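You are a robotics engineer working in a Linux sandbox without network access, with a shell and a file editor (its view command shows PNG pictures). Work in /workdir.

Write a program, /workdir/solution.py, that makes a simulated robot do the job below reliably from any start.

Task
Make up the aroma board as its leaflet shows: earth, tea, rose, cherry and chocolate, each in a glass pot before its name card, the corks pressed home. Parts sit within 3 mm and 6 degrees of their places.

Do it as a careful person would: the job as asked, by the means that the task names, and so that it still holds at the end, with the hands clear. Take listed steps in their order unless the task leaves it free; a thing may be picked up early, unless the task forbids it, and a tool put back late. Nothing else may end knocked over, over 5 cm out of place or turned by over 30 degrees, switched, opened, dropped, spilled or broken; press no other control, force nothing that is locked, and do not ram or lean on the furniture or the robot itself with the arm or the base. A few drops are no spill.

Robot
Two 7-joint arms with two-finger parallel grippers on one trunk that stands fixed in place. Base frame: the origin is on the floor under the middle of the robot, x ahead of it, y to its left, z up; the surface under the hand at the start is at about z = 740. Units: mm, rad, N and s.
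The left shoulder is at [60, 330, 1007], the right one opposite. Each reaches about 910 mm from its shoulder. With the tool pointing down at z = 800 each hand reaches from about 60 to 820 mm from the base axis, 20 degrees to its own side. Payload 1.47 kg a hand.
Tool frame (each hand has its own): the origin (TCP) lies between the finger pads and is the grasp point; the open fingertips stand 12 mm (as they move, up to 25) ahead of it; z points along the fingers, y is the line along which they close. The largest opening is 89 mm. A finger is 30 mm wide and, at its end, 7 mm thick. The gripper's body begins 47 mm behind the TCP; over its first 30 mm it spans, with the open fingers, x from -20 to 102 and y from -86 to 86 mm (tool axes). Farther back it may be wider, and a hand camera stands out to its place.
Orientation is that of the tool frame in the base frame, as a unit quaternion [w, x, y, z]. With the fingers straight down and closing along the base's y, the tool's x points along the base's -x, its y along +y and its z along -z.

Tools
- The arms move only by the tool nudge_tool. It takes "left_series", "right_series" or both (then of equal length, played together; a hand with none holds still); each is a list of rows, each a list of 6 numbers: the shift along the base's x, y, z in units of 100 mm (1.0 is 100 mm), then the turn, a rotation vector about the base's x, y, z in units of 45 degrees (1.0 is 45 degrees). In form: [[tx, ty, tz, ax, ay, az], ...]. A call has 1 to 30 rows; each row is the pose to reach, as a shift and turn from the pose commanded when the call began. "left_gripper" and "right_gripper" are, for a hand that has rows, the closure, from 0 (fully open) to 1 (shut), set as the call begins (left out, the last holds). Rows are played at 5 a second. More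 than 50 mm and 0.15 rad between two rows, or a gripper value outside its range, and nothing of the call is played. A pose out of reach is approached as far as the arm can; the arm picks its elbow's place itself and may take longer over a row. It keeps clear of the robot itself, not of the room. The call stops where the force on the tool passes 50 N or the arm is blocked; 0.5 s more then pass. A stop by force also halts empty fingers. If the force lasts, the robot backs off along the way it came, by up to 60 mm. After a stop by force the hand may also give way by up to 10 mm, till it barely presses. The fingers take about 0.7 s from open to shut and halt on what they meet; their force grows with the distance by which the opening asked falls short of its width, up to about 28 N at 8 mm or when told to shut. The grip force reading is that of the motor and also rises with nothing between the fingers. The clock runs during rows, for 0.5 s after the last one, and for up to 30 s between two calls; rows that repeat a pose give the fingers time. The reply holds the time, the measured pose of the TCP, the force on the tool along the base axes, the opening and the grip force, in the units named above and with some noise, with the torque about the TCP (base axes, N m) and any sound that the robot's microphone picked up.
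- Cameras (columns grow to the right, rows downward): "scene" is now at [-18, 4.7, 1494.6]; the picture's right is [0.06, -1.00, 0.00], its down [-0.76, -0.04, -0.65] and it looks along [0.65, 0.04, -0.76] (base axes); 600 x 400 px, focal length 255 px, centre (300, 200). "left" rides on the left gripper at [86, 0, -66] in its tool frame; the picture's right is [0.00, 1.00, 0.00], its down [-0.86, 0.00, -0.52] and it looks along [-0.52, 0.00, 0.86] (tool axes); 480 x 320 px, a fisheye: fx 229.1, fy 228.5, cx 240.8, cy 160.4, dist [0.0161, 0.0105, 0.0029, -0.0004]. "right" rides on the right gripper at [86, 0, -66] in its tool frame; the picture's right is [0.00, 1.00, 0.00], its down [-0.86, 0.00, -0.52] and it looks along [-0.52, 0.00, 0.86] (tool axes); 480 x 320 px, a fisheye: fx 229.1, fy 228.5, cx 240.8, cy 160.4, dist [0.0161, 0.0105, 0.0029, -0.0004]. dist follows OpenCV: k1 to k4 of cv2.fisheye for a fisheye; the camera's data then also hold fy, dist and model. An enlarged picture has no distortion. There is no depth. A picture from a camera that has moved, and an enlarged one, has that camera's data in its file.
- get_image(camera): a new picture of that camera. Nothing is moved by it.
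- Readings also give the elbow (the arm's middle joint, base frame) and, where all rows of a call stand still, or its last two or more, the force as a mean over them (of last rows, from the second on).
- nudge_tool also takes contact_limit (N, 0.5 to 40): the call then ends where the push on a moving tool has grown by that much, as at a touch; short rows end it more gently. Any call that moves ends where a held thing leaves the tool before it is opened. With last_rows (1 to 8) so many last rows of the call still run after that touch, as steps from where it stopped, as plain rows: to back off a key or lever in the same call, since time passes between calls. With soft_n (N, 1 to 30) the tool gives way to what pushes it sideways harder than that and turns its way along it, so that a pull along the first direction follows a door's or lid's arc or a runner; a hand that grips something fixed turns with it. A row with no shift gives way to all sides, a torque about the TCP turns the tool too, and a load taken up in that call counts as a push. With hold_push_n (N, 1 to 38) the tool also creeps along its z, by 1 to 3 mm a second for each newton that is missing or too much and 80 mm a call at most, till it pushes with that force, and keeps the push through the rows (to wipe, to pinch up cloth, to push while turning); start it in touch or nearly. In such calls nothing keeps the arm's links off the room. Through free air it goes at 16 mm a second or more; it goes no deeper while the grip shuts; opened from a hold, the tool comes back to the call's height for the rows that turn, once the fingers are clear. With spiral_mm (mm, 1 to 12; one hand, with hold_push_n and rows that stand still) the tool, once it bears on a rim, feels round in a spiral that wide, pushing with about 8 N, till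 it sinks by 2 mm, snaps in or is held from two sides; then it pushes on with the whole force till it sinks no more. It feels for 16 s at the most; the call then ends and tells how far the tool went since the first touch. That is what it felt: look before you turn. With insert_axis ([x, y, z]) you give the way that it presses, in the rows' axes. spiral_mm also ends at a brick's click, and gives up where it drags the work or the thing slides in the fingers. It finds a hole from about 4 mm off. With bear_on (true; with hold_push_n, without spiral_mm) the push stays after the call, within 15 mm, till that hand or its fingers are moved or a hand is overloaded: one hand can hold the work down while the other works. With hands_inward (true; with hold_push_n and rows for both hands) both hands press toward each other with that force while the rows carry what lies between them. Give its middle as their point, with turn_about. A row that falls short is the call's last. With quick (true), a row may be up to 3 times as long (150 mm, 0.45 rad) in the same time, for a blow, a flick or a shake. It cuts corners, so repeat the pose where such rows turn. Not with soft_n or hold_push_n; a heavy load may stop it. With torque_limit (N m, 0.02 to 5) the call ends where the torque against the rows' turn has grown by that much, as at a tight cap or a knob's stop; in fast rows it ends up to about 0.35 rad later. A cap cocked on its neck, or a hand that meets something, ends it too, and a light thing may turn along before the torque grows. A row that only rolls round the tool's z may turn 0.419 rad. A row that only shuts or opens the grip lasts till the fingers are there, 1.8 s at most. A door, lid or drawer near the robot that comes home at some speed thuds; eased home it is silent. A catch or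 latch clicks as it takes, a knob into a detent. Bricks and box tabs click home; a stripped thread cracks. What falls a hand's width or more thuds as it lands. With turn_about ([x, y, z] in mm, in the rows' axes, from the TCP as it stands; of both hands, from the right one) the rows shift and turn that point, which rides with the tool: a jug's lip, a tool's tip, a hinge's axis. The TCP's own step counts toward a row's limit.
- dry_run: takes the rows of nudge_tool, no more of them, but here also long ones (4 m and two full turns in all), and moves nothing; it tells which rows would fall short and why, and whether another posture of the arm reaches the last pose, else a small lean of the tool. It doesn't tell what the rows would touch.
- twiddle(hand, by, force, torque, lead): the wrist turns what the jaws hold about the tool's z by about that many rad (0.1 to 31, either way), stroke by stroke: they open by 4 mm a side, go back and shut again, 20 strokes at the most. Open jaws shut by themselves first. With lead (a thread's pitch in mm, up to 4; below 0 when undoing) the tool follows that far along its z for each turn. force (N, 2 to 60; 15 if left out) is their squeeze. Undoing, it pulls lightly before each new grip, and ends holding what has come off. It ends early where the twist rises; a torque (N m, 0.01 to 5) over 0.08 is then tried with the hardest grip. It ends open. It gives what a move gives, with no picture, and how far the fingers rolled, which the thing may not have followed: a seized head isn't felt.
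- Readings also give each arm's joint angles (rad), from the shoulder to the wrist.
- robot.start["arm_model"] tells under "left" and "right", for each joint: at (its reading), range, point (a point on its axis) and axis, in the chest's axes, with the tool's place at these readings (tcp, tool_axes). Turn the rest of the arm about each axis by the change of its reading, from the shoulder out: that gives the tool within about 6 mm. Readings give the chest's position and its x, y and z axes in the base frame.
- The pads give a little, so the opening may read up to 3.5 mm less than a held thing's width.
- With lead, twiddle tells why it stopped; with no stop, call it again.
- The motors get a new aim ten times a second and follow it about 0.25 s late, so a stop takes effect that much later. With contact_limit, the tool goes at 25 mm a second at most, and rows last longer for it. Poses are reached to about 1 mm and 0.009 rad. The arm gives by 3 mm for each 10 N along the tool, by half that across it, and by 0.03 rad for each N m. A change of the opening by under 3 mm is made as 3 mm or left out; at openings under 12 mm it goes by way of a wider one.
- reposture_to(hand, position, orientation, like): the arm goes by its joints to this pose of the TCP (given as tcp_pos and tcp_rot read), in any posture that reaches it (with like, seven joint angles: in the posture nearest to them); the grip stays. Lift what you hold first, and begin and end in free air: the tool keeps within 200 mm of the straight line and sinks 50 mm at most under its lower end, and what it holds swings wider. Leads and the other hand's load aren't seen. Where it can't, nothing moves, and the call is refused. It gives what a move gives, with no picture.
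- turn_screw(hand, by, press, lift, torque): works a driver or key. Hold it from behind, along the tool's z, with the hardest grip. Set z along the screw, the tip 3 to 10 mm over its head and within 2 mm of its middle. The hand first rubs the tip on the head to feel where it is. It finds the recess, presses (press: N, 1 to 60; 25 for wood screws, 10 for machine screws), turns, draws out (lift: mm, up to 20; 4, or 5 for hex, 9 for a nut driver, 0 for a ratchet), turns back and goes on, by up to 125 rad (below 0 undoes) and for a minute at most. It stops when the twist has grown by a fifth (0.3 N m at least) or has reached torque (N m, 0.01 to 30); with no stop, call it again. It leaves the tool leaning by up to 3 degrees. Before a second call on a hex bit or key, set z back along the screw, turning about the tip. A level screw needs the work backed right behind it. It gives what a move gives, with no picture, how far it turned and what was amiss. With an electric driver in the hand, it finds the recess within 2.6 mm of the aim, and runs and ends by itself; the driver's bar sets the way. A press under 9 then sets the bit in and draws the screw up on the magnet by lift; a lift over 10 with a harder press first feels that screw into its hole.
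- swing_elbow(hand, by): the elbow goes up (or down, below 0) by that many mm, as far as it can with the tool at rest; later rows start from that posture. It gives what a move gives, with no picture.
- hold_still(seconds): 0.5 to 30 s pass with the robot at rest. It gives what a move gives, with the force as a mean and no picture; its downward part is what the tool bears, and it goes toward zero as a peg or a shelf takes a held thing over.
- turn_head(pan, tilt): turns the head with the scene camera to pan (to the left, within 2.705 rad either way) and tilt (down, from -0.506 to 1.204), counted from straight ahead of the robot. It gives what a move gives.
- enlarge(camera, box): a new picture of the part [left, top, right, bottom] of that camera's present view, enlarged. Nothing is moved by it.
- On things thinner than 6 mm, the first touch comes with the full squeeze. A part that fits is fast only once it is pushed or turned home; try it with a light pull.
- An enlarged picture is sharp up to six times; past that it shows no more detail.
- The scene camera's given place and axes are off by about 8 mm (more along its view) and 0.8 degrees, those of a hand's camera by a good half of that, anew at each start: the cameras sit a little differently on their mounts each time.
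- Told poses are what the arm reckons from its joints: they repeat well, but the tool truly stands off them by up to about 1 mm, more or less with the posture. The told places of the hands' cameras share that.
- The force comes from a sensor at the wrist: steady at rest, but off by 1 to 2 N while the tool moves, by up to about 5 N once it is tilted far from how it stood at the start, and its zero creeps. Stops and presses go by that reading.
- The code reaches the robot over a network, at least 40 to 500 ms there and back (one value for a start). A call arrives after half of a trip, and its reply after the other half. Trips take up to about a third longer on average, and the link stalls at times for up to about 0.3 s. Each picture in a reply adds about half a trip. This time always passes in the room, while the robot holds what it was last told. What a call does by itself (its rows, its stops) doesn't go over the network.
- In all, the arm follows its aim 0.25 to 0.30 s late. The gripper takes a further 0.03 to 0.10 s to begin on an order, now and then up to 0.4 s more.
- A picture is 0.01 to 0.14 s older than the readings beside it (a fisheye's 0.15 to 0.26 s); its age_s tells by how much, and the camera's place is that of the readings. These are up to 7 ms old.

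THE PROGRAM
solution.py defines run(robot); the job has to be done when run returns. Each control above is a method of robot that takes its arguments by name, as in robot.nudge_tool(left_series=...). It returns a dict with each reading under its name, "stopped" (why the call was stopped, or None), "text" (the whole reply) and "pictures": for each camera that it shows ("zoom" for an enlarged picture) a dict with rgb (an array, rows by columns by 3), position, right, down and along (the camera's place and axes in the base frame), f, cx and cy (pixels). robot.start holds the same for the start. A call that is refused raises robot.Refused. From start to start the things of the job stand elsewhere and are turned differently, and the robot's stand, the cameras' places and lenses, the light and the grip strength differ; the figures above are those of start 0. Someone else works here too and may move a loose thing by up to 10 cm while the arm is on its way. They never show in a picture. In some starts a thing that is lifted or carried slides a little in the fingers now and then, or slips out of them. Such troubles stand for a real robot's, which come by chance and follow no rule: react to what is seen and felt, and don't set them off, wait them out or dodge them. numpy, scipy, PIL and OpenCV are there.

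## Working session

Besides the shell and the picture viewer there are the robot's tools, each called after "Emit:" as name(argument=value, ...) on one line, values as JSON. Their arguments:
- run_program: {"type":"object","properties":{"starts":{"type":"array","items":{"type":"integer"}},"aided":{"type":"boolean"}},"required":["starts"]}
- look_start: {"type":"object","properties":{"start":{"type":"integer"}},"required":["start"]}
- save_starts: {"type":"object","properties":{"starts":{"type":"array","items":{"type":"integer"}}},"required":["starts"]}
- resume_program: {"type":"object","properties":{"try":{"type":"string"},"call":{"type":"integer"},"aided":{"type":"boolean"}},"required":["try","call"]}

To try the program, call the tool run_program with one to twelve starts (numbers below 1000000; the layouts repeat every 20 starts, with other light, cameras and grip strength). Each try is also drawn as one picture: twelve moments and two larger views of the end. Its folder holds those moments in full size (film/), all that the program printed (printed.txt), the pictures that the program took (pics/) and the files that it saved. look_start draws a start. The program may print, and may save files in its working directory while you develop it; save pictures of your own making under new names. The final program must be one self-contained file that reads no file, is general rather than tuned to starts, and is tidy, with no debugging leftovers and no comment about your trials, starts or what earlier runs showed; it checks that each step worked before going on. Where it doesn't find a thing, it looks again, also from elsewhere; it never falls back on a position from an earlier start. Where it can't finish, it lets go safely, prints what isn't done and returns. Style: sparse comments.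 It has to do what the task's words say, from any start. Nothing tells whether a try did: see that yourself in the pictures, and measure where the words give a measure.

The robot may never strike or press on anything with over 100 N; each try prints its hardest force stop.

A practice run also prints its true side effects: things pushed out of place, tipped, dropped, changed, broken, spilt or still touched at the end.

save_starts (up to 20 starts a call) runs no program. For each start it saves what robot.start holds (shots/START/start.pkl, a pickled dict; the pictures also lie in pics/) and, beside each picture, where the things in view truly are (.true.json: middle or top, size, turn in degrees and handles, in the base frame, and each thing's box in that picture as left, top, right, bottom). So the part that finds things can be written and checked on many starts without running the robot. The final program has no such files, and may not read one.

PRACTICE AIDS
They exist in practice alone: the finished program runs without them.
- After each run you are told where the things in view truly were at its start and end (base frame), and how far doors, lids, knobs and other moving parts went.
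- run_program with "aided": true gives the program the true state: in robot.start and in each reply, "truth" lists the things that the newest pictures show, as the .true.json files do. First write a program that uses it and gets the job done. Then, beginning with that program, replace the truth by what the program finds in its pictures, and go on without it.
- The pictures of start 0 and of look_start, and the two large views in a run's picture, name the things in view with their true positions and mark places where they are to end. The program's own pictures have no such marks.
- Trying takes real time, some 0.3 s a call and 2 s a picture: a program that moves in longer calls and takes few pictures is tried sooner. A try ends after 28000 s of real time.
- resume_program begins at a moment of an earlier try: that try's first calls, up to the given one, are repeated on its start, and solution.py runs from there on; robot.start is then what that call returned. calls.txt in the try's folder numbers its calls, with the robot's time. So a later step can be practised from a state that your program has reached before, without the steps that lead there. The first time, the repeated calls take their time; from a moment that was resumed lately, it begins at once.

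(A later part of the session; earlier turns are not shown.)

```bash
cd /workdir && ls && wc -l src/*.py && cat src/a_base.py src/b_vision.py
```

```text
build.py
cands.pkl
devlib.py
devwrap.py
explore1.py
explore2.py
explore3.py
explore4.py
explore5.py
explore6.py
fing.py
fit0.py
fit1.py
k1.py
kin.py
kin0.py
mounts.pkl
pics
runs
sheet.py
shots
show1.py
solution.py
src
start0
summ.py
summ2.py
t1.py
t10.py
t2.py
t3.py
t4.py
t5.py
t6.py
t7.py
t8.py
t9.py
tl.py
v
vis0.py
  119 src/a_base.py
  207 src/b_vision.py
  245 src/c_find.py
  180 src/d_arm.py
  181 src/e_plan.py
  522 src/f_job.py
 1454 total
"""Makes up the aroma board: cards, pots, aromas, corks. Units: mm, N, degrees."""
from dataclasses import dataclass, replace
from functools import lru_cache

import cv2
import numpy as np
from scipy.ndimage import maximum_filter, median_filter
from scipy.optimize import linear_sum_assignment
from scipy.spatial.transform import Rotation

NAMES = ('earth', 'tea', 'rose', 'cherry', 'chocolate')  # left to right, as on the leaflet
X, Y, Z = np.eye(3)

# The kit. The board's frame lies on its top, in the middle of the middle recess.
TABLE_Z, MAT_THICKNESS, BOARD_THICKNESS = 740., 10., 27.5
MAT_HALF = np.array([165., 385.])
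PITCH, RECESS_RADIUS, SEAT_DEPTH = 72., 24.4, 16.
SLOT_X, SLOT_LENGTH, SLOT_WIDTH = 55., 51.4, 6.2
BOARD_FRONT, BOARD_BACK, BOARD_END = -35.8, 73.8, 185.
HALF = {'card': np.array([2.5, 25., 40.]), 'pot': np.array([23., 23., 26.]),
        'cork': np.array([23.5, 23.5, 12.]), 'aroma': np.array([12.3, 12.3, 11.5])}
BORDER_INSET, RIM_RADIUS, RIM_Z, CAP_THICKNESS, PLUG_LENGTH = 2., 22.1, 25., 14., 10.


def unit(v):
    return v / (np.linalg.norm(v, axis=-1, keepdims=True) + 1e-12)


def length(v):
    return np.linalg.norm(v, axis=-1)


def spin(rotvec):
    return Rotation.from_rotvec(rotvec).as_matrix()


def turn(axis, degrees):
    return spin(np.radians(degrees) * np.asarray(axis, float))


def rotvec(R):
    return Rotation.from_matrix(R).as_rotvec()


def angle(a, b):
    return np.degrees(np.arccos(np.clip(unit(a) @ unit(b), -1, 1)))


def swing(a, b):
    """The smallest rotation that takes direction a to direction b."""
    return turn(unit(np.cross(a, b)), angle(a, b))


def corners(low, high):
    return np.array([[x, y, z] for x in (low[0], high[0]) for y in (low[1], high[1])
                     for z in (low[2], high[2])], float)


@dataclass
class Pose:
    p: np.ndarray
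    R: np.ndarray

    def __matmul__(self, other):
        return Pose(self.p + self.R @ other.p, self.R @ other.R)

    def inverse(self):
        return Pose(-self.R.T @ self.p, self.R.T)

    def shifted(self, by):
        return Pose(self.p + by, self.R)

    def out(self, points):
        return points @ self.R.T + self.p

    def into(self, points):
        return (points - self.p) @ self.R


@dataclass(eq=False)
class Thing:
    kind: str
    pose: Pose
    name: str = ''
    scale: float = 1.
    support: float = 0.
    quality: float = 0.
    likeness: np.ndarray = None
    rim: np.ndarray = None

    @property
    def p(self):
        return self.pose.p

    @property
    def axis(self):
        return self.pose.R[:, 2]

    @property
    def half(self):
        return HALF[self.kind] * self.scale

    def hull(self):
        if self.kind == 'card':
            return self.pose.out(corners(-self.half, self.half))
        r, _, h = self.half
        return self.pose.out(np.vstack([circle(r, z, 12)[0] for z in (-h, h)]))


def circle(radius, z, count):
    a = np.arange(count) * 2 * np.pi / count
    out = np.c_[np.cos(a), np.sin(a), 0 * a]
    return radius * out + z * Z, np.cross(Z, out)


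def segment(a, b, count):
    a, b = np.array(a, float), np.array(b, float)
    t = (np.arange(count)[:, None] + 1) / (count + 1)
    return a + t * (b - a), np.tile(unit(b - a), (count, 1))


# ---------------------------------------------------------------- pictures

class View:
    """An enlarged picture. mount corrects the told camera: shift, turn and focal length."""

    def __init__(self, picture, mount):
        u, _, vt = np.linalg.svd(np.array([picture['right'], picture['down'], picture['along']], float).T)
        self.told = Pose(np.array(picture['position'], float), u @ vt)
        self.told_f = picture['f']
        self.centre = np.array([picture['cx'], picture['cy']]) - .5
        self.rgb = cv2.GaussianBlur(picture['rgb'].astype(np.float32), (0, 0), .8)
        self.blind = np.zeros(self.rgb.shape[:2], np.uint8)
        gx, gy = (cv2.Sobel(np.log(self.rgb + 25), -1, *d, ksize=1) / 2 for d in ((1, 0), (0, 1)))
        self.tensor = np.dstack([(gx * gx - gy * gy).sum(2), (2 * gx * gy).sum(2), (gx * gx + gy * gy).sum(2)])
        self.noise = max(float(np.sqrt(np.median(self.tensor[..., 2]))), .004)
        self.known_directions = {}
        self.correct(mount)

    def correct(self, mount):
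        self.pose = self.told @ Pose(mount[:3], spin(mount[3:6]))
        self.eye, self.f = self.pose.p, self.told_f * (1 + mount[6])

    def project(self, points):
        q = self.pose.into(points)
        return q[..., :2] / np.maximum(q[..., 2:], 1) * self.f + self.centre

    def sample(self, image, points, outside=0):
        return lookup(image, self.project(points), outside)

    def sees(self, points):
        return lookup(self.blind, self.project(points), 1, cv2.INTER_NEAREST) == 0

    def hide(self, points):
        pixels = np.clip(self.project(points), -5000, 5000).round().astype(np.int32)
        cv2.fillConvexPoly(self.blind, cv2.convexHull(pixels), 1)
        self.known_directions = {}

    def pixel(self, point):
        """The width of a pixel at that point."""
        return np.mean(self.pose.into(point)[..., 2]) / self.f

    def directions(self, slack):
        """Per pixel, the doubled angle of the edges within slack pixels, as a vector of length 0 to 1."""
        if slack not in self.known_directions:
            t = cv2.GaussianBlur(self.tensor * (1 - self.blind[..., None]), (0, 0), max(slack, .8))
            self.known_directions[slack] = t[..., :2] / (t[..., 2:] + 3 * self.noise ** 2)
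        return self.known_directions[slack]

    def match(self, directions, centres, points, tangents):
        """How well the edges follow an outline, for each of many places of it."""
        q = (self.pose.into(centres)[:, None] + (points @ self.pose.R)[None]).astype(np.float32)
        t = (tangents @ self.pose.R).astype(np.float32)
        uv = q[..., :2] / np.maximum(q[..., 2:], 1)
        dx, dy = t[:, 0] - uv[..., 0] * t[:, 2], t[:, 1] - uv[..., 1] * t[:, 2]
        d = lookup(directions, uv * self.f + self.centre)
        return ((d[..., 0] * (dy * dy - dx * dx) - d[..., 1] * 2 * dx * dy) / (dx * dx + dy * dy + 1e-6)).mean(1)

    def measure(self, points, tangents, half, reach):
        """Finds the edge, or the band of that half width, next to each point of an outline."""
        normals = unit(np.cross(points - self.eye, tangents))
        step = self.pixel(points) / 2
        half = np.where(half > 0, np.maximum(half / step, 2.4), 0)[:, None]
        n = int(max(reach / step, 3))
        m = n + int(half.max()) + 3
        across = points[:, None] + normals[:, None] * (np.arange(-m, m + 1) * step)[None, :, None]
        profile = sum(self.sample(self.rgb, across + tangents[:, None] * k * step) for k in (-4, -2, 0, 2, 4)) / 5
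        slope = length((profile[:, 2:] - profile[:, :-2]) / (profile.mean(1, keepdims=True) + 25))
        s, rows = np.meshgrid(np.arange(-n - 1, n + 2.), np.arange(len(points)))
        sides = [lookup(slope, np.dstack([s + m - 1 + sign * half, rows])) for sign in (-1, 1)]
        response = np.sqrt(sides[0] * sides[1]) / self.noise
        before, here, after = response[:, :-2], response[:, 1:-1], response[:, 2:]
        peaks = here * (here >= before) * (here >= after)
        best = (np.sqrt(peaks) * np.exp(-(s[:, 1:-1] / n) ** 2)).argmax(1)
        a, b, c = (v[rows[:, 0], best] for v in (before, peaks, after))
        offsets = (best - n + np.clip((a - c) / np.minimum(2 * (a - 2 * b + c), -1e-6), -.5, .5)) * step
        seen = self.sees(across[:, [0, m, -1]]).all(1)
        return normals, offsets, np.clip(b / 1.5 - .8, 0, 1) * seen, seen


def lookup(image, pixels, outside=0, how=cv2.INTER_LINEAR):
    flat = np.asarray(pixels, np.float32).reshape(-1, 2)
    padded = np.resize(flat, (-(-len(flat) // 512), 512, 2))
    values = cv2.remap(image, padded, None, how, borderValue=outside)
    return values.reshape(-1, *image.shape[2:])[:len(flat)].reshape(*np.shape(pixels)[:-1], *image.shape[2:])


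# ---------------------------------------------------------------- outlines and their fit

def mat_lines(eye):
    a, b, c, d = corners([*-MAT_HALF, 0], [*MAT_HALF, 0])[::2]
    for ends in ((a, b), (b, d), (d, c), (c, a)):
        yield *segment(*ends, 40), []


def board_lines(eye):
    for k in range(-2, 3):
        points, tangents = circle(RECESS_RADIUS, 0, 24)
        yield points + k * PITCH * Y, tangents, []
        a, b = (np.array([SLOT_X, k * PITCH + side * SLOT_LENGTH / 2, 0]) for side in (-1, 1))
        yield *segment(a, b, 8), [SLOT_WIDTH / 2 * X]
        for end in (a, b):
            yield *segment(end - 2.5 * X, end + 2.5 * X, 2), []
    for x in (BOARD_FRONT, BOARD_BACK):
        yield *segment([x, -BOARD_END, 0], [x, BOARD_END, 0], 24), []
    for y in (-BOARD_END, BOARD_END):
        yield *segment([BOARD_FRONT, y, 0], [BOARD_BACK, y, 0], 10), []


def card_lines(eye):
    t, w, h = HALF['card']
    face, i = np.copysign(t, eye[0]), BORDER_INSET
    facing = abs(unit(eye - face * X)[0])
    for side in (-1, 1):
        if facing > .1:
            yield *segment([face, side * (w - i), -h + 12], [face, side * (w - i), h], 14), [.3 * Y]
        if side * eye[2] > h + 20:
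            yield *segment([-face, -w, side * h], [-face, w, side * h], 12), []
            yield *segment([face, -w, side * h], [face, w, side * h], 8), []
            for y in (-w, w):
                yield *segment([-t, y, side * h], [t, y, side * h], 3), []
        elif facing > .1:
            yield *segment([face, -w, side * h], [face, w, side * h], 12), []


def pot_lines(eye):
    points, tangents = circle(RIM_RADIUS, RIM_Z, 48)
    yield points, tangents, [1.1 * np.cross(tangents, Z), Z]


def cork_lines(eye):
    r, _, h = HALF['cork']
    for z, outward in ((h, 1), (h - CAP_THICKNESS, -1)):
        points, tangents = circle(r, z, 48)
        ray = unit(eye - points)
        shown = (outward * ray[:, 2] > 0) | ((ray * np.cross(tangents, Z)).sum(1) > .12)
        yield points[shown], tangents[shown], []


def aroma_lines(eye):
    R = swing(Z, eye)
    points, tangents = circle(HALF['aroma'][0], 0, 32)
    yield points @ R.T, tangents @ R.T, []


LINES = {'mat': mat_lines, 'board': board_lines, 'card': card_lines, 'pot': pot_lines, 'cork': cork_lines,
         'aroma': aroma_lines}


def outline(thing, eye):
    """Points on the thing's edges as seen from eye, their tangents, and the half width of bands."""
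    eye, parts = thing.pose.into(eye), []
    for points, tangents, section in LINES[thing.kind](eye):
        normals = unit(np.cross(points - eye, tangents))
        half = sum((abs((normals * s).sum(1)) for s in section), np.zeros(len(points)))
        parts.append((points, tangents, half))
    points, tangents, half = (np.concatenate(p) for p in zip(*parts))
    return thing.pose.out(points * thing.scale), tangents @ thing.pose.R.T, half


def robust_step(J, r, weight, width, prior_J, prior_r):
    step = np.zeros(J.shape[1])
    for scale in (4, 2, 1, 1):
        w = weight / (1 + ((r - J @ step) / (width * scale)) ** 2) ** 2 / width ** 2 / 4
        step = np.linalg.solve(J.T @ (J * w[:, None]) + prior_J.T @ prior_J, J.T @ (w * r) + prior_J.T @ prior_r)
    return step


def fit(views, thing, play, reach=3., frame=np.eye(3), prior=None, mount=None):
    """Fits the thing to the edges in the views. play: how far it may shift and turn from prior along
    frame's axes. The arm's true place varies, so all views but the last may be a little off.
    If mount is given, that correction of the views' camera is fitted too, in place."""
    thing, prior = replace(thing), prior or thing.pose
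    lumpy = thing.kind == 'aroma'
    slips = np.zeros((len(views), 3))
    spread = np.r_[play[:3], np.radians(play[3:]), .08 if lumpy else 1e-4,
                   [1e-6] * 7 if mount is None else [8, 8, 12, .015, .015, .015, .003],
                   np.ones(slips.size - 3), [1e-4] * 3]
    prior_J = np.eye(len(spread))
    prior_J[:3, :3] = prior_J[3:6, 3:6] = frame.T
    prior_J /= spread[:, None]
    for share in (1, .7, .45, .3, .2, .2):
        rows = []
        for i, view in enumerate(views):
            points, tangents, half = outline(thing, view.eye - slips[i])
            width = max(.5 * view.pixel(points), .8 if lumpy else .15)
            arm, ray, R = points - thing.p, points - view.eye, view.pose.R
            normals, offsets, weight, seen = view.measure(points + slips[i], tangents, half, max(reach * share, 3 * width))
            J = np.c_[normals, np.cross(arm, normals), (arm * normals).sum(1),
                      -normals @ R, -np.cross(ray, normals) @ R, ((ray @ R) * (normals @ R))[:, :2].sum(1),
                      np.kron(np.eye(len(views))[i], normals)]
            rows.append((J, offsets, weight, seen, np.full(len(J), width), np.full(len(J), i)))
        J, offsets, weight, seen, width, which = (np.concatenate(v) for v in zip(*rows))
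        off = np.r_[prior.p - thing.p, rotvec(prior.R @ thing.pose.R.T), 1 - thing.scale,
                    np.zeros(7) if mount is None else -mount, -slips.ravel()]
        step = robust_step(J, offsets, weight, np.maximum(width, reach * share / 5), prior_J, prior_J @ off)
        thing.pose = Pose(thing.p + step[:3], spin(step[3:6]) @ thing.pose.R)
        thing.scale *= 1 + step[6]
        slips += step[14:].reshape(-1, 3)
        if mount is not None:
            mount += step[7:14]
            for view in views:
                view.correct(mount)
    hits = np.bincount(which, weight * (abs(offsets - J @ step) < 2 * width))
    thing.support = (hits / np.maximum(np.bincount(which, seen), np.minimum(np.bincount(which) / 2, 50))).min()
    return thing
```

```bash
cd /workdir && cat src/c_find.py src/d_arm.py
```

```text
# ---------------------------------------------------------------- finding things

# Colours as log red/green, log blue/green and log brightness, all relative to the mat.
WOOD_TINT, TINT_SPREAD = np.array([.33, -.28, .35]), np.array([.15, .11, .3])
TINTS = {'card': {'earth': [(.46, -.43, -.45)], 'tea': [(-.21, -.57, -.55)], 'rose': [(.51, .08, .04)],
                  'cherry': [(1.5, .05, -.55)], 'chocolate': [(.38, -.15, -1.2)]},
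         'aroma': {'earth': [(.37, -.25, -.08)], 'tea': [(.04, -.46, -.2)], 'rose': [(.82, .2, -.6), (.55, .2, .35)],
                   'cherry': [(1.5, .05, -.45), (1.15, .07, -.2)],
                   'chocolate': [(.4, -.1, -.55), (.44, -.28, -1.15), (.44, -.5, -.65)]}}


def grid(low, high, step):
    x, y = np.meshgrid(np.arange(low[0], high[0], step), np.arange(low[1], high[1], step), indexing='ij')
    return np.dstack([x, y, 0 * x])


def find_mat(view):
    """The grey-green patch on the wooden table, or None."""
    step, low = 3, np.array([250, -1000])
    points = grid(low, [950, 1000], step) + (TABLE_Z + MAT_THICKNESS) * Z
    seen, rgb = view.sees(points), view.sample(view.rgb, points) + 1
    if not seen.any():
        return None
    redness = rgb[..., 0] / rgb[..., 2]
    r, g, b = np.moveaxis(rgb / np.median(rgb[seen & (redness >= np.median(redness[seen]))], 0), -1, 0)
    mask = (seen & (r < .82 * g) & (r > .5 * g) & (b > 1.12 * g) & (g > .35) & (g < 1)).astype(np.uint8)
    mask = cv2.morphologyEx(cv2.medianBlur(mask, 7), cv2.MORPH_CLOSE, np.ones((9, 9), np.uint8))
    blobs = cv2.findContours(mask, cv2.RETR_EXTERNAL, cv2.CHAIN_APPROX_SIMPLE)[0]
    if not blobs:
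        return None
    (y, x), size, tilt = cv2.minAreaRect(max(blobs, key=cv2.contourArea))
    if (abs(np.sort(size) * step / 2 - MAT_HALF) > 30).any():
        return None
    start = Pose(np.r_[low + step * np.array([x, y]), points[0, 0, 2]], turn(Z, (45 - tilt) % 90 - 45))
    return fit([view], Thing('mat', start), [20, 20, 10, .01, .01, 3], 15)


@dataclass
class Site:
    mat: Thing
    board: Thing = None

    def beyond_mat(self, points):
        return (abs(self.mat.pose.into(points)[..., :2]) - MAT_HALF).max(-1)

    def beyond_board(self, points):
        x, y, _ = np.moveaxis(self.board.pose.into(points), -1, 0)
        return np.maximum(np.maximum(BOARD_FRONT - x, x - BOARD_BACK), abs(y) - BOARD_END)

    def ground(self, points):
        return (self.board.p[2] - BOARD_THICKNESS * (self.beyond_board(points) > 0)
                - MAT_THICKNESS * (self.beyond_mat(points) > 0))

    def on_mat(self, view, step):
        points = self.mat.pose.out(grid(-MAT_HALF, MAT_HALF, step).reshape(-1, 3))
        return points[view.sees(points)]

    def white(self, view):
        """The mat's colour in a view, to take the camera's cast and exposure out of other colours."""
        points = self.on_mat(view, 6)
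        rgb = view.sample(view.rgb, points[self.beyond_board(points) > 15]) + 1
        if len(rgb) < 30:
            wood = np.exp([WOOD_TINT[0], 0, WOOD_TINT[1]])
            return np.median(view.rgb[view.blind == 0], 0) / (wood / wood.mean() * np.exp(WOOD_TINT[2]))
        redness = rgb[:, 0] / rgb[:, 1]
        return np.median(rgb[redness <= np.median(redness)], 0)


def find_board(view, site):
    centres = site.on_mat(view, 5) + BOARD_THICKNESS * Z
    if not len(centres):
        return None
    directions, best = view.directions(2.5 / view.pixel(site.mat.p)), (0, None)
    for yaw in np.arange(-24, 25, 2):
        R = site.mat.pose.R @ turn(Z, yaw)
        points, tangents, _ = outline(Thing('board', Pose(np.zeros(3), R)), 1000 * Z)
        scores = view.match(directions, centres, points[::3], tangents[::3])
        if scores.max() > best[0]:
            best = scores.max(), Pose(centres[scores.argmax()], R)
    board = best[1] and fit([view], Thing('board', best[1]), [20, 20, 8, .01, .01, 5], 6)
    return board if board and board.support > .3 else None


def board_near(view, board, within, play=(8, 8, 2, .01, .01, 3)):
    """The board in a view, sought about where it was."""
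    centres = board.p + grid([-within] * 2, [within + 1] * 2, 4).reshape(-1, 3)
    directions, best = view.directions(2 / view.pixel(board.p)), (-1, None)
    for yaw in np.arange(-1, 1.1, 10 / within) * within / 8:
        R = turn(Z, yaw) @ board.pose.R
        points, tangents, _ = outline(Thing('board', Pose(np.zeros(3), R)), 1000 * Z)
        scores = view.match(directions, centres, points[::2], tangents[::2])
        if scores.max() > best[0]:
            best = scores.max(), Pose(centres[scores.argmax()], R)
    return fit([view], replace(board, pose=best[1]), play, 6)


def postures(kind, site):
    """The ways in which such a thing may rest."""
    def leaning(tilt, count):
        return [turn(Z, yaw) @ turn(Y, tilt) for yaw in np.arange(count) * 360 / count]
    if kind == 'pot':
        return [np.eye(3)] + leaning(20, 8) + leaning(90, 24)[:12]
    if kind == 'cork':
        return [np.eye(3)] + leaning(20, 8) + leaning(38, 8)
    if kind == 'card':
        return [site.board.pose.R @ turn(Z, yaw) for yaw in range(-30, 31, 10)]
    return [np.eye(3)]


def resting_height(kind, R):
    upright = abs(R[2, 2])
    if kind == 'card':
        return abs(R[2]) @ HALF[kind]
    return HALF[kind][2] * upright + HALF[kind][0] * np.sqrt(max(1 - upright ** 2, 0)) * (.6 if kind == 'cork' else 1)


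def candidates(view, site, kind, places, step, count):
    """Fits of the outlines that match best on a grid of places."""
    inside = view.sees(places + site.mat.p[2] * Z)
    if not inside.any():
        return []
    middle = places[inside].mean(0) + site.mat.p[2] * Z
    directions, turns = view.directions(.4 * step / view.pixel(middle)), postures(kind, site)
    ground = places[inside] + site.ground(places[inside])[:, None] * Z
    scores = np.zeros((len(turns), *inside.shape))
    for score, R in zip(scores, turns):
        eye = 1000 * R[:, 2] if kind in ('pot', 'cork') else view.eye - middle
        points, tangents, _ = outline(Thing(kind, Pose(np.zeros(3), R)), eye)
        centres = ground + resting_height(kind, R) * Z
        score[inside] = view.match(directions, centres, points[::2], tangents[::2])
        if kind in ('pot', 'cork'):
            score[inside] *= abs(unit(view.eye - centres) @ R[:, 2]) > .3
    scores[1:] -= .04 * (kind != 'card')
    best, found = scores.max(0), []
    peaks = np.argwhere((best == maximum_filter(best, 2 * int(9 / step) + 1)) & (best > .35))
    for i, j in sorted(peaks, key=lambda ij: -best[tuple(ij)])[:count]:
        R = turns[scores[:, i, j].argmax()]
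        start = Pose(places[i, j] + (site.ground(places[i, j]) + resting_height(kind, R)) * Z, R)
        lean = .01 if kind == 'aroma' else 2 if kind == 'card' or R[2, 2] > .99 else 6
        found.append(fit([view], Thing(kind, start), [8, 8, 1.5, lean, lean, 10], step + 1))
    return found


def tint(view, points, white):
    rgb = (view.sample(view.rgb, points) + 5) / white
    return np.log(np.stack([rgb[:, 0] / rgb[:, 1], rgb[:, 2] / rgb[:, 1], rgb.mean(1)], 1))


def face_of(thing, eye):
    """Points spread over the side of the thing that shows its colour."""
    spots = np.vstack([circle(r, 0, 16)[0] for r in (.25, .45, .62, .78)])
    if thing.kind == 'aroma':
        return thing.p + thing.half[0] * spots @ swing(Z, eye - thing.p).T
    if thing.kind == 'card':
        return thing.pose.out((spots[:, [2, 0, 1]] + np.sign(thing.pose.into(eye)[0]) * X) * thing.half)
    return thing.pose.out((spots + Z) * thing.half)


def likeness(tints, kind):
    """For each name, how much of the thing has its colour."""
    return np.array([np.exp(-(((tints[:, None] - TINTS[kind][name]) / TINT_SPREAD) ** 2).sum(2).min(1) / 2).mean()
                     for name in NAMES])


def gilding(view, pot):
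    """The share of the rim that is yellower or brighter than what lies on both sides of it."""
    points, tangents, half = outline(pot, view.eye)
    aside = (half + max(.8, 2 * view.pixel(points)))[:, None] * unit(np.cross(points - view.eye, tangents))
    rim, gold = view.sample(view.rgb, points), np.array([[.3, .7, -1], [.2, .8, 0]]).T
    inner, outer = ((rim - view.sample(view.rgb, points + side * aside)) @ gold for side in (-1, 1))
    return (np.minimum(inner, outer).max(1) > 4).mean()


def follows(view, thing):
    """How closely the picture's edges follow the thing's outline, from 0 to 1."""
    points, tangents, _ = outline(thing, view.eye)
    directions = view.directions(max(1, round(.8 / view.pixel(points))))
    return view.match(directions, thing.p[None], points - thing.p, tangents)[0] / max(view.sees(points).mean(), .75)


def face_up(view, pot, white):
    """A lying pot's rim fits both ways round; the pale glass shows on which side its body lies."""
    other = replace(pot, pose=pot.pose @ Pose(2 * RIM_Z * Z, turn(X, 180)))
    body = np.vstack([circle(12, z, 8)[0] for z in (-20, -10, 0)])

    def glassiness(p):
        points = p.pose.out(body)
        tints = tint(view, points, white)
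        bare = np.array([np.zeros(3), WOOD_TINT])
        return np.median(length((tints[:, None] - bare) * [1, 1.5, .3]).min(1)) * view.sees(points).mean()
    return max(pot, other, key=glassiness)


def judged(view, thing, white):
    """The thing with its quality, from its edges and its colour."""
    tints = tint(view, face_of(thing, view.eye), white)
    _, blue, bright = np.median(tints, 0)
    corky = blue < -.35 and bright > -.1
    quality, facing = follows(view, thing), unit(view.eye - thing.p) @ thing.axis
    if thing.kind == 'pot':
        lying = thing.axis[2] < .5
        quality = (.7 * quality + .4 * gilding(view, thing) - .1 * lying) * (abs(facing) > .25 and not corky)
        thing = face_up(view, thing, white) if lying else thing
    elif thing.kind == 'cork':
        quality *= 1.1 * (corky and facing > .25)
    else:
        thing.likeness = likeness(tints, thing.kind)
        thing.name = NAMES[thing.likeness.argmax()]
        quality *= min(1, .4 + 2 * thing.likeness.max()) * (1.1 if thing.kind == 'card' else 1)
    return replace(thing, quality=quality)


def covers(view, front, behind):
    """Whether the second thing's place in the picture is already explained by the first."""
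    hull = cv2.convexHull(view.project(front.hull()).astype(np.float32))
    spot = view.project(outline(behind, view.eye)[0].mean(0))
    inside = cv2.pointPolygonTest(hull, tuple(spot.astype(float)), True) * view.pixel(front.p)
    if front.kind == 'pot' and behind.kind != 'pot' and behind.quality > .7:
        return length(front.p - behind.p) < 25
    return inside > (-8 if front.kind == behind.kind == 'pot' else -1)


def find_things(view, site, kinds, middle, half):
    """The things of these kinds in a part of the table, the surest first."""
    step = 4 if view.pixel(middle) > .7 else 3
    places, white = grid(middle[:2] - half, middle[:2] + half, step), site.white(view)
    found = [judged(view, thing, white) for kind in kinds for thing in candidates(view, site, kind, places, step, 20)]
    for thing in found:
        thing.quality -= .15 * (site.beyond_board(thing.p) < 8)
    kept = []
    for thing in sorted(found, key=lambda t: -t.quality - .3 * (t.kind == 'card')):
        if thing.quality > .48 and not any(covers(view, other, thing) for other in kept):
            kept.append(thing)
    return kept


def name_them(things, names):
    """The things that best match these names, one each."""
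    if not things:
        return []
    merit = np.array([[t.quality + t.likeness[NAMES.index(n)] for n in names] for t in things])
    pairs = zip(*linear_sum_assignment(-merit))
    return [replace(things[i], name=names[j]) for i, j in pairs if things[i].likeness[NAMES.index(names[j])] > .08]


# ---------------------------------------------------------------- the arms

FULL_OPENING = 88.9
CAMERA = Pose(np.array([86., 0, -66]), np.array([[0, 1, 0], [-.854, 0, -.52], [-.52, 0, .854]]).T)
EASY_POSTURE = [-.4, -.1, 0., 1.9, 0., 1.3, 0.]


class Setback(Exception):
    """A step didn't work; it may be tried again."""


def tool_turn(lean, heading):
    """Fingers down and leaning forward, the camera on the far side."""
    return turn(Z, heading) @ turn(Y, -lean) @ np.diag([1., -1, -1])


def heading_of(R):
    ahead = np.cross(Z, R[:, 1])
    return np.degrees(np.arctan2(ahead[1], ahead[0]))


def tip_length(opening):
    """How far the fingertips stand ahead of the tool's origin."""
    return np.sqrt(55 ** 2 - (opening / 2 - 9) ** 2) - 30


def shell(low, high, step):
    axes = [np.linspace(a, b, int(np.ceil((b - a) / step)) + 1) for a, b in zip(low, high)]
    points = np.stack(np.meshgrid(*axes), -1).reshape(-1, 3)
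    return points[((points == low) | (points == high)).any(1)]


def finger(opening, side):
    w, tip = opening / 2, tip_length(opening)
    parts = [shell([-15, w, tip - 12], [15, w + 7, tip], 7.5), shell([-15, w, tip - 42], [15, w + 14, tip - 13], 15)]
    return np.vstack(parts) * [1, side, 1]


@lru_cache(maxsize=200)
def gripper(opening):
    """Points on the gripper, its camera and the wrist, in the tool's frame."""
    w, tip = opening / 2, tip_length(opening)
    links = [shell([-18, -w - out, tip - back], [18, w + out, tip - back], 14) for out, back in ((31, 60), (46, 75))]
    body = [shell([-23, -50, -47], [33, 50, -47], 14), shell([-55, -50, -85], [70, 50, -85], 18),
            shell([70, -25, -100], [102, 25, -58], 17), *(circle(55, z, 12)[0] for z in (-130, -180, -240))]
    return np.vstack([finger(opening, -1), finger(opening, 1), *links, *body])


def between(a, b, step, turn_step=.12):
    """Poses from a (left out) to b in even steps."""
    w = rotvec(b.R @ a.R.T)
    count = max(1, int(np.ceil(max(length(b.p - a.p) / step, length(w) / turn_step))))
    return [Pose(a.p + (b.p - a.p) * k, spin(w * k) @ a.R) for k in np.arange(1, count + 1) / count]


def along(poses, step, turn_step=.12):
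    return [p for a, b in zip(poses, poses[1:]) for p in between(a, b, step, turn_step)]


class Hand:
    def __init__(self, robot, side):
        self.robot, self.side, self.sign = robot, side, 1 if side == 'left' else -1
        self.shoulder = np.array(robot.start['chest position']) + [60, 330 * self.sign, 0]
        self.home = Pose(np.array([520., 520 * self.sign, 1060]), tool_turn(5, 20 * self.sign))
        self.mount = np.zeros(7)
        self.load = None
        self.note(robot.start)
        self.aim = self.pose

    def note(self, reply):
        w, x, y, z = reply[self.side + '_tcp_rot']
        self.pose = Pose(np.array(reply[self.side + '_tcp_pos']), Rotation.from_quat([x, y, z, w]).as_matrix())
        self.force = np.array(reply[self.side + '_wrist_force'])
        self.opening = reply[self.side + '_gripper_width']
        self.squeeze = reply[self.side + '_grasp_force']
        self.joints = np.array(reply[self.side + '_joint angles'])
        self.heard = str(reply.get('heard', ''))

    def strain(self, tool):
        """A cost that grows as a pose nears the ends of the arm's reach; infinite beyond them."""
        wrist = tool.p - 247 * tool.R[:, 2]
        v, out = wrist - self.shoulder, tool.p - self.shoulder
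        ahead = v @ tool.R[:, 2]
        reach = np.hypot(ahead, length(v - ahead * tool.R[:, 2]) - 76)
        twist = (heading_of(tool.R) - np.degrees(np.arctan2(out[1], out[0])) + 180) % 360 - 180
        near_trunk = np.hypot(wrist[0], max(abs(wrist[1]) - 250, 0)) < 190
        if not 230 < reach < 634 or abs(twist) > 115 or near_trunk or tool.p[1] * self.sign < -330:
            return np.inf
        return ((reach - 450) / 150) ** 4 + (twist / 70) ** 2

    def twisted(self):
        return (abs(self.joints[[0, 2, 4, 6]]) > [1.7, 1.9, 2.2, 2.6]).any()

    def series(self, poses):
        rows = [np.r_[(p.p - self.aim.p) / 100, rotvec(p.R @ self.aim.R.T) / (np.pi / 4)].tolist() for p in poses]
        return {self.side + '_series': rows}

    def reaches(self, waypoints):
        reply = self.robot.dry_run(**self.series(along([self.aim, *waypoints], 80, .3)[-30:]))
        return 'every row is in reach' in reply

    def play(self, poses, opening=None, **options):
        """Plays rows and keeps track of the commanded pose. Returns why it stopped, or None."""
        if opening is not None:
            options[self.side + '_gripper'] = float(np.clip(1 - opening / FULL_OPENING, 0, 1))
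        for i in range(0, len(poses), 30):
            rows = poses[i:i + 30]
            reply = self.robot.nudge_tool(**self.series(rows), **options)
            self.note(reply)
            if reply['stopped']:
                line = along([self.aim, *rows], .3, .005)
                on_line = min(line, key=lambda p: length(p.p - self.pose.p))
                self.aim = on_line if "row's line" in reply['stopped'] else self.pose
                return reply['stopped']
            self.aim = rows[-1]
        return None

    def move(self, *waypoints, opening=None, step=35):
        """A move through free air, which has to arrive."""
        rows = along([self.aim, *waypoints], step)
        stopped = self.play(rows + rows[-1:], opening)
        miss = length(self.pose.p - self.aim.p) > 4 or length(rotvec(self.pose.R @ self.aim.R.T)) > .04
        if miss:
            self.aim = self.pose
        if stopped or miss:
            raise Setback(stopped or f'the {self.side} hand fell short')

    def settle(self, goal):
        """Moves to goal and takes out what the motors leave over."""
        self.move(goal, step=15)
        for _ in range(3):
            error = goal.p - self.pose.p
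            if length(error[:2]) < .4:
                break
            self.move(self.aim.shifted(.6 * error * [1, 1, 0]))

    def feel(self, by, limit=3.):
        """Moves slowly until something is touched. Returns whether it was."""
        stopped = self.play(between(self.aim, self.aim.shifted(by), 4), contact_limit=limit)
        if stopped and 'force' not in stopped:
            raise Setback(stopped)
        return bool(stopped)

    def set_opening(self, opening):
        self.play([self.aim] * 3, opening)

    def grip(self, width):
        """Closes in small steps, just until the fingers hold."""
        for opening in np.arange(width - 3, width - 14, -3.2):
            self.set_opening(opening)
            if self.opening > opening + 1.2 and self.squeeze > 8:
                break

    def reposture(self, pose):
        x, y, z, w = Rotation.from_matrix(pose.R).as_quat().tolist()
        try:
            self.note(self.robot.reposture_to(hand=self.side, position=pose.p.tolist(), orientation=[w, x, y, z],
                                              like=EASY_POSTURE))
        except self.robot.Refused:
            return False
        self.aim = pose if length(self.pose.p - pose.p) < 3 else self.pose
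        return self.aim is pose

    def look(self, at, half=120):
        """An enlarged picture about a point, with the fingers and their load masked."""
        ray = (self.pose @ CAMERA).into(at)
        pixel = 229 * np.radians(angle(ray, Z)) * unit(ray[:2]) + [240, 160]
        u, v = np.clip(pixel, half, np.array([480, 320]) - half).astype(int).tolist()
        picture = self.robot.enlarge(camera=self.side, box=[u - half, v - half, u + half, v + half])
        view = View(picture['pictures']['zoom'], self.mount)
        for side in (-1, 1):
            view.hide(self.pose.out(finger(self.opening, side) * [1.15, 1, 1] + [0, 0, 1]))
        if self.load:
            view.hide(self.held().hull())
        return view

    def held(self):
        return replace(self.load, pose=self.pose @ self.load.pose)
```

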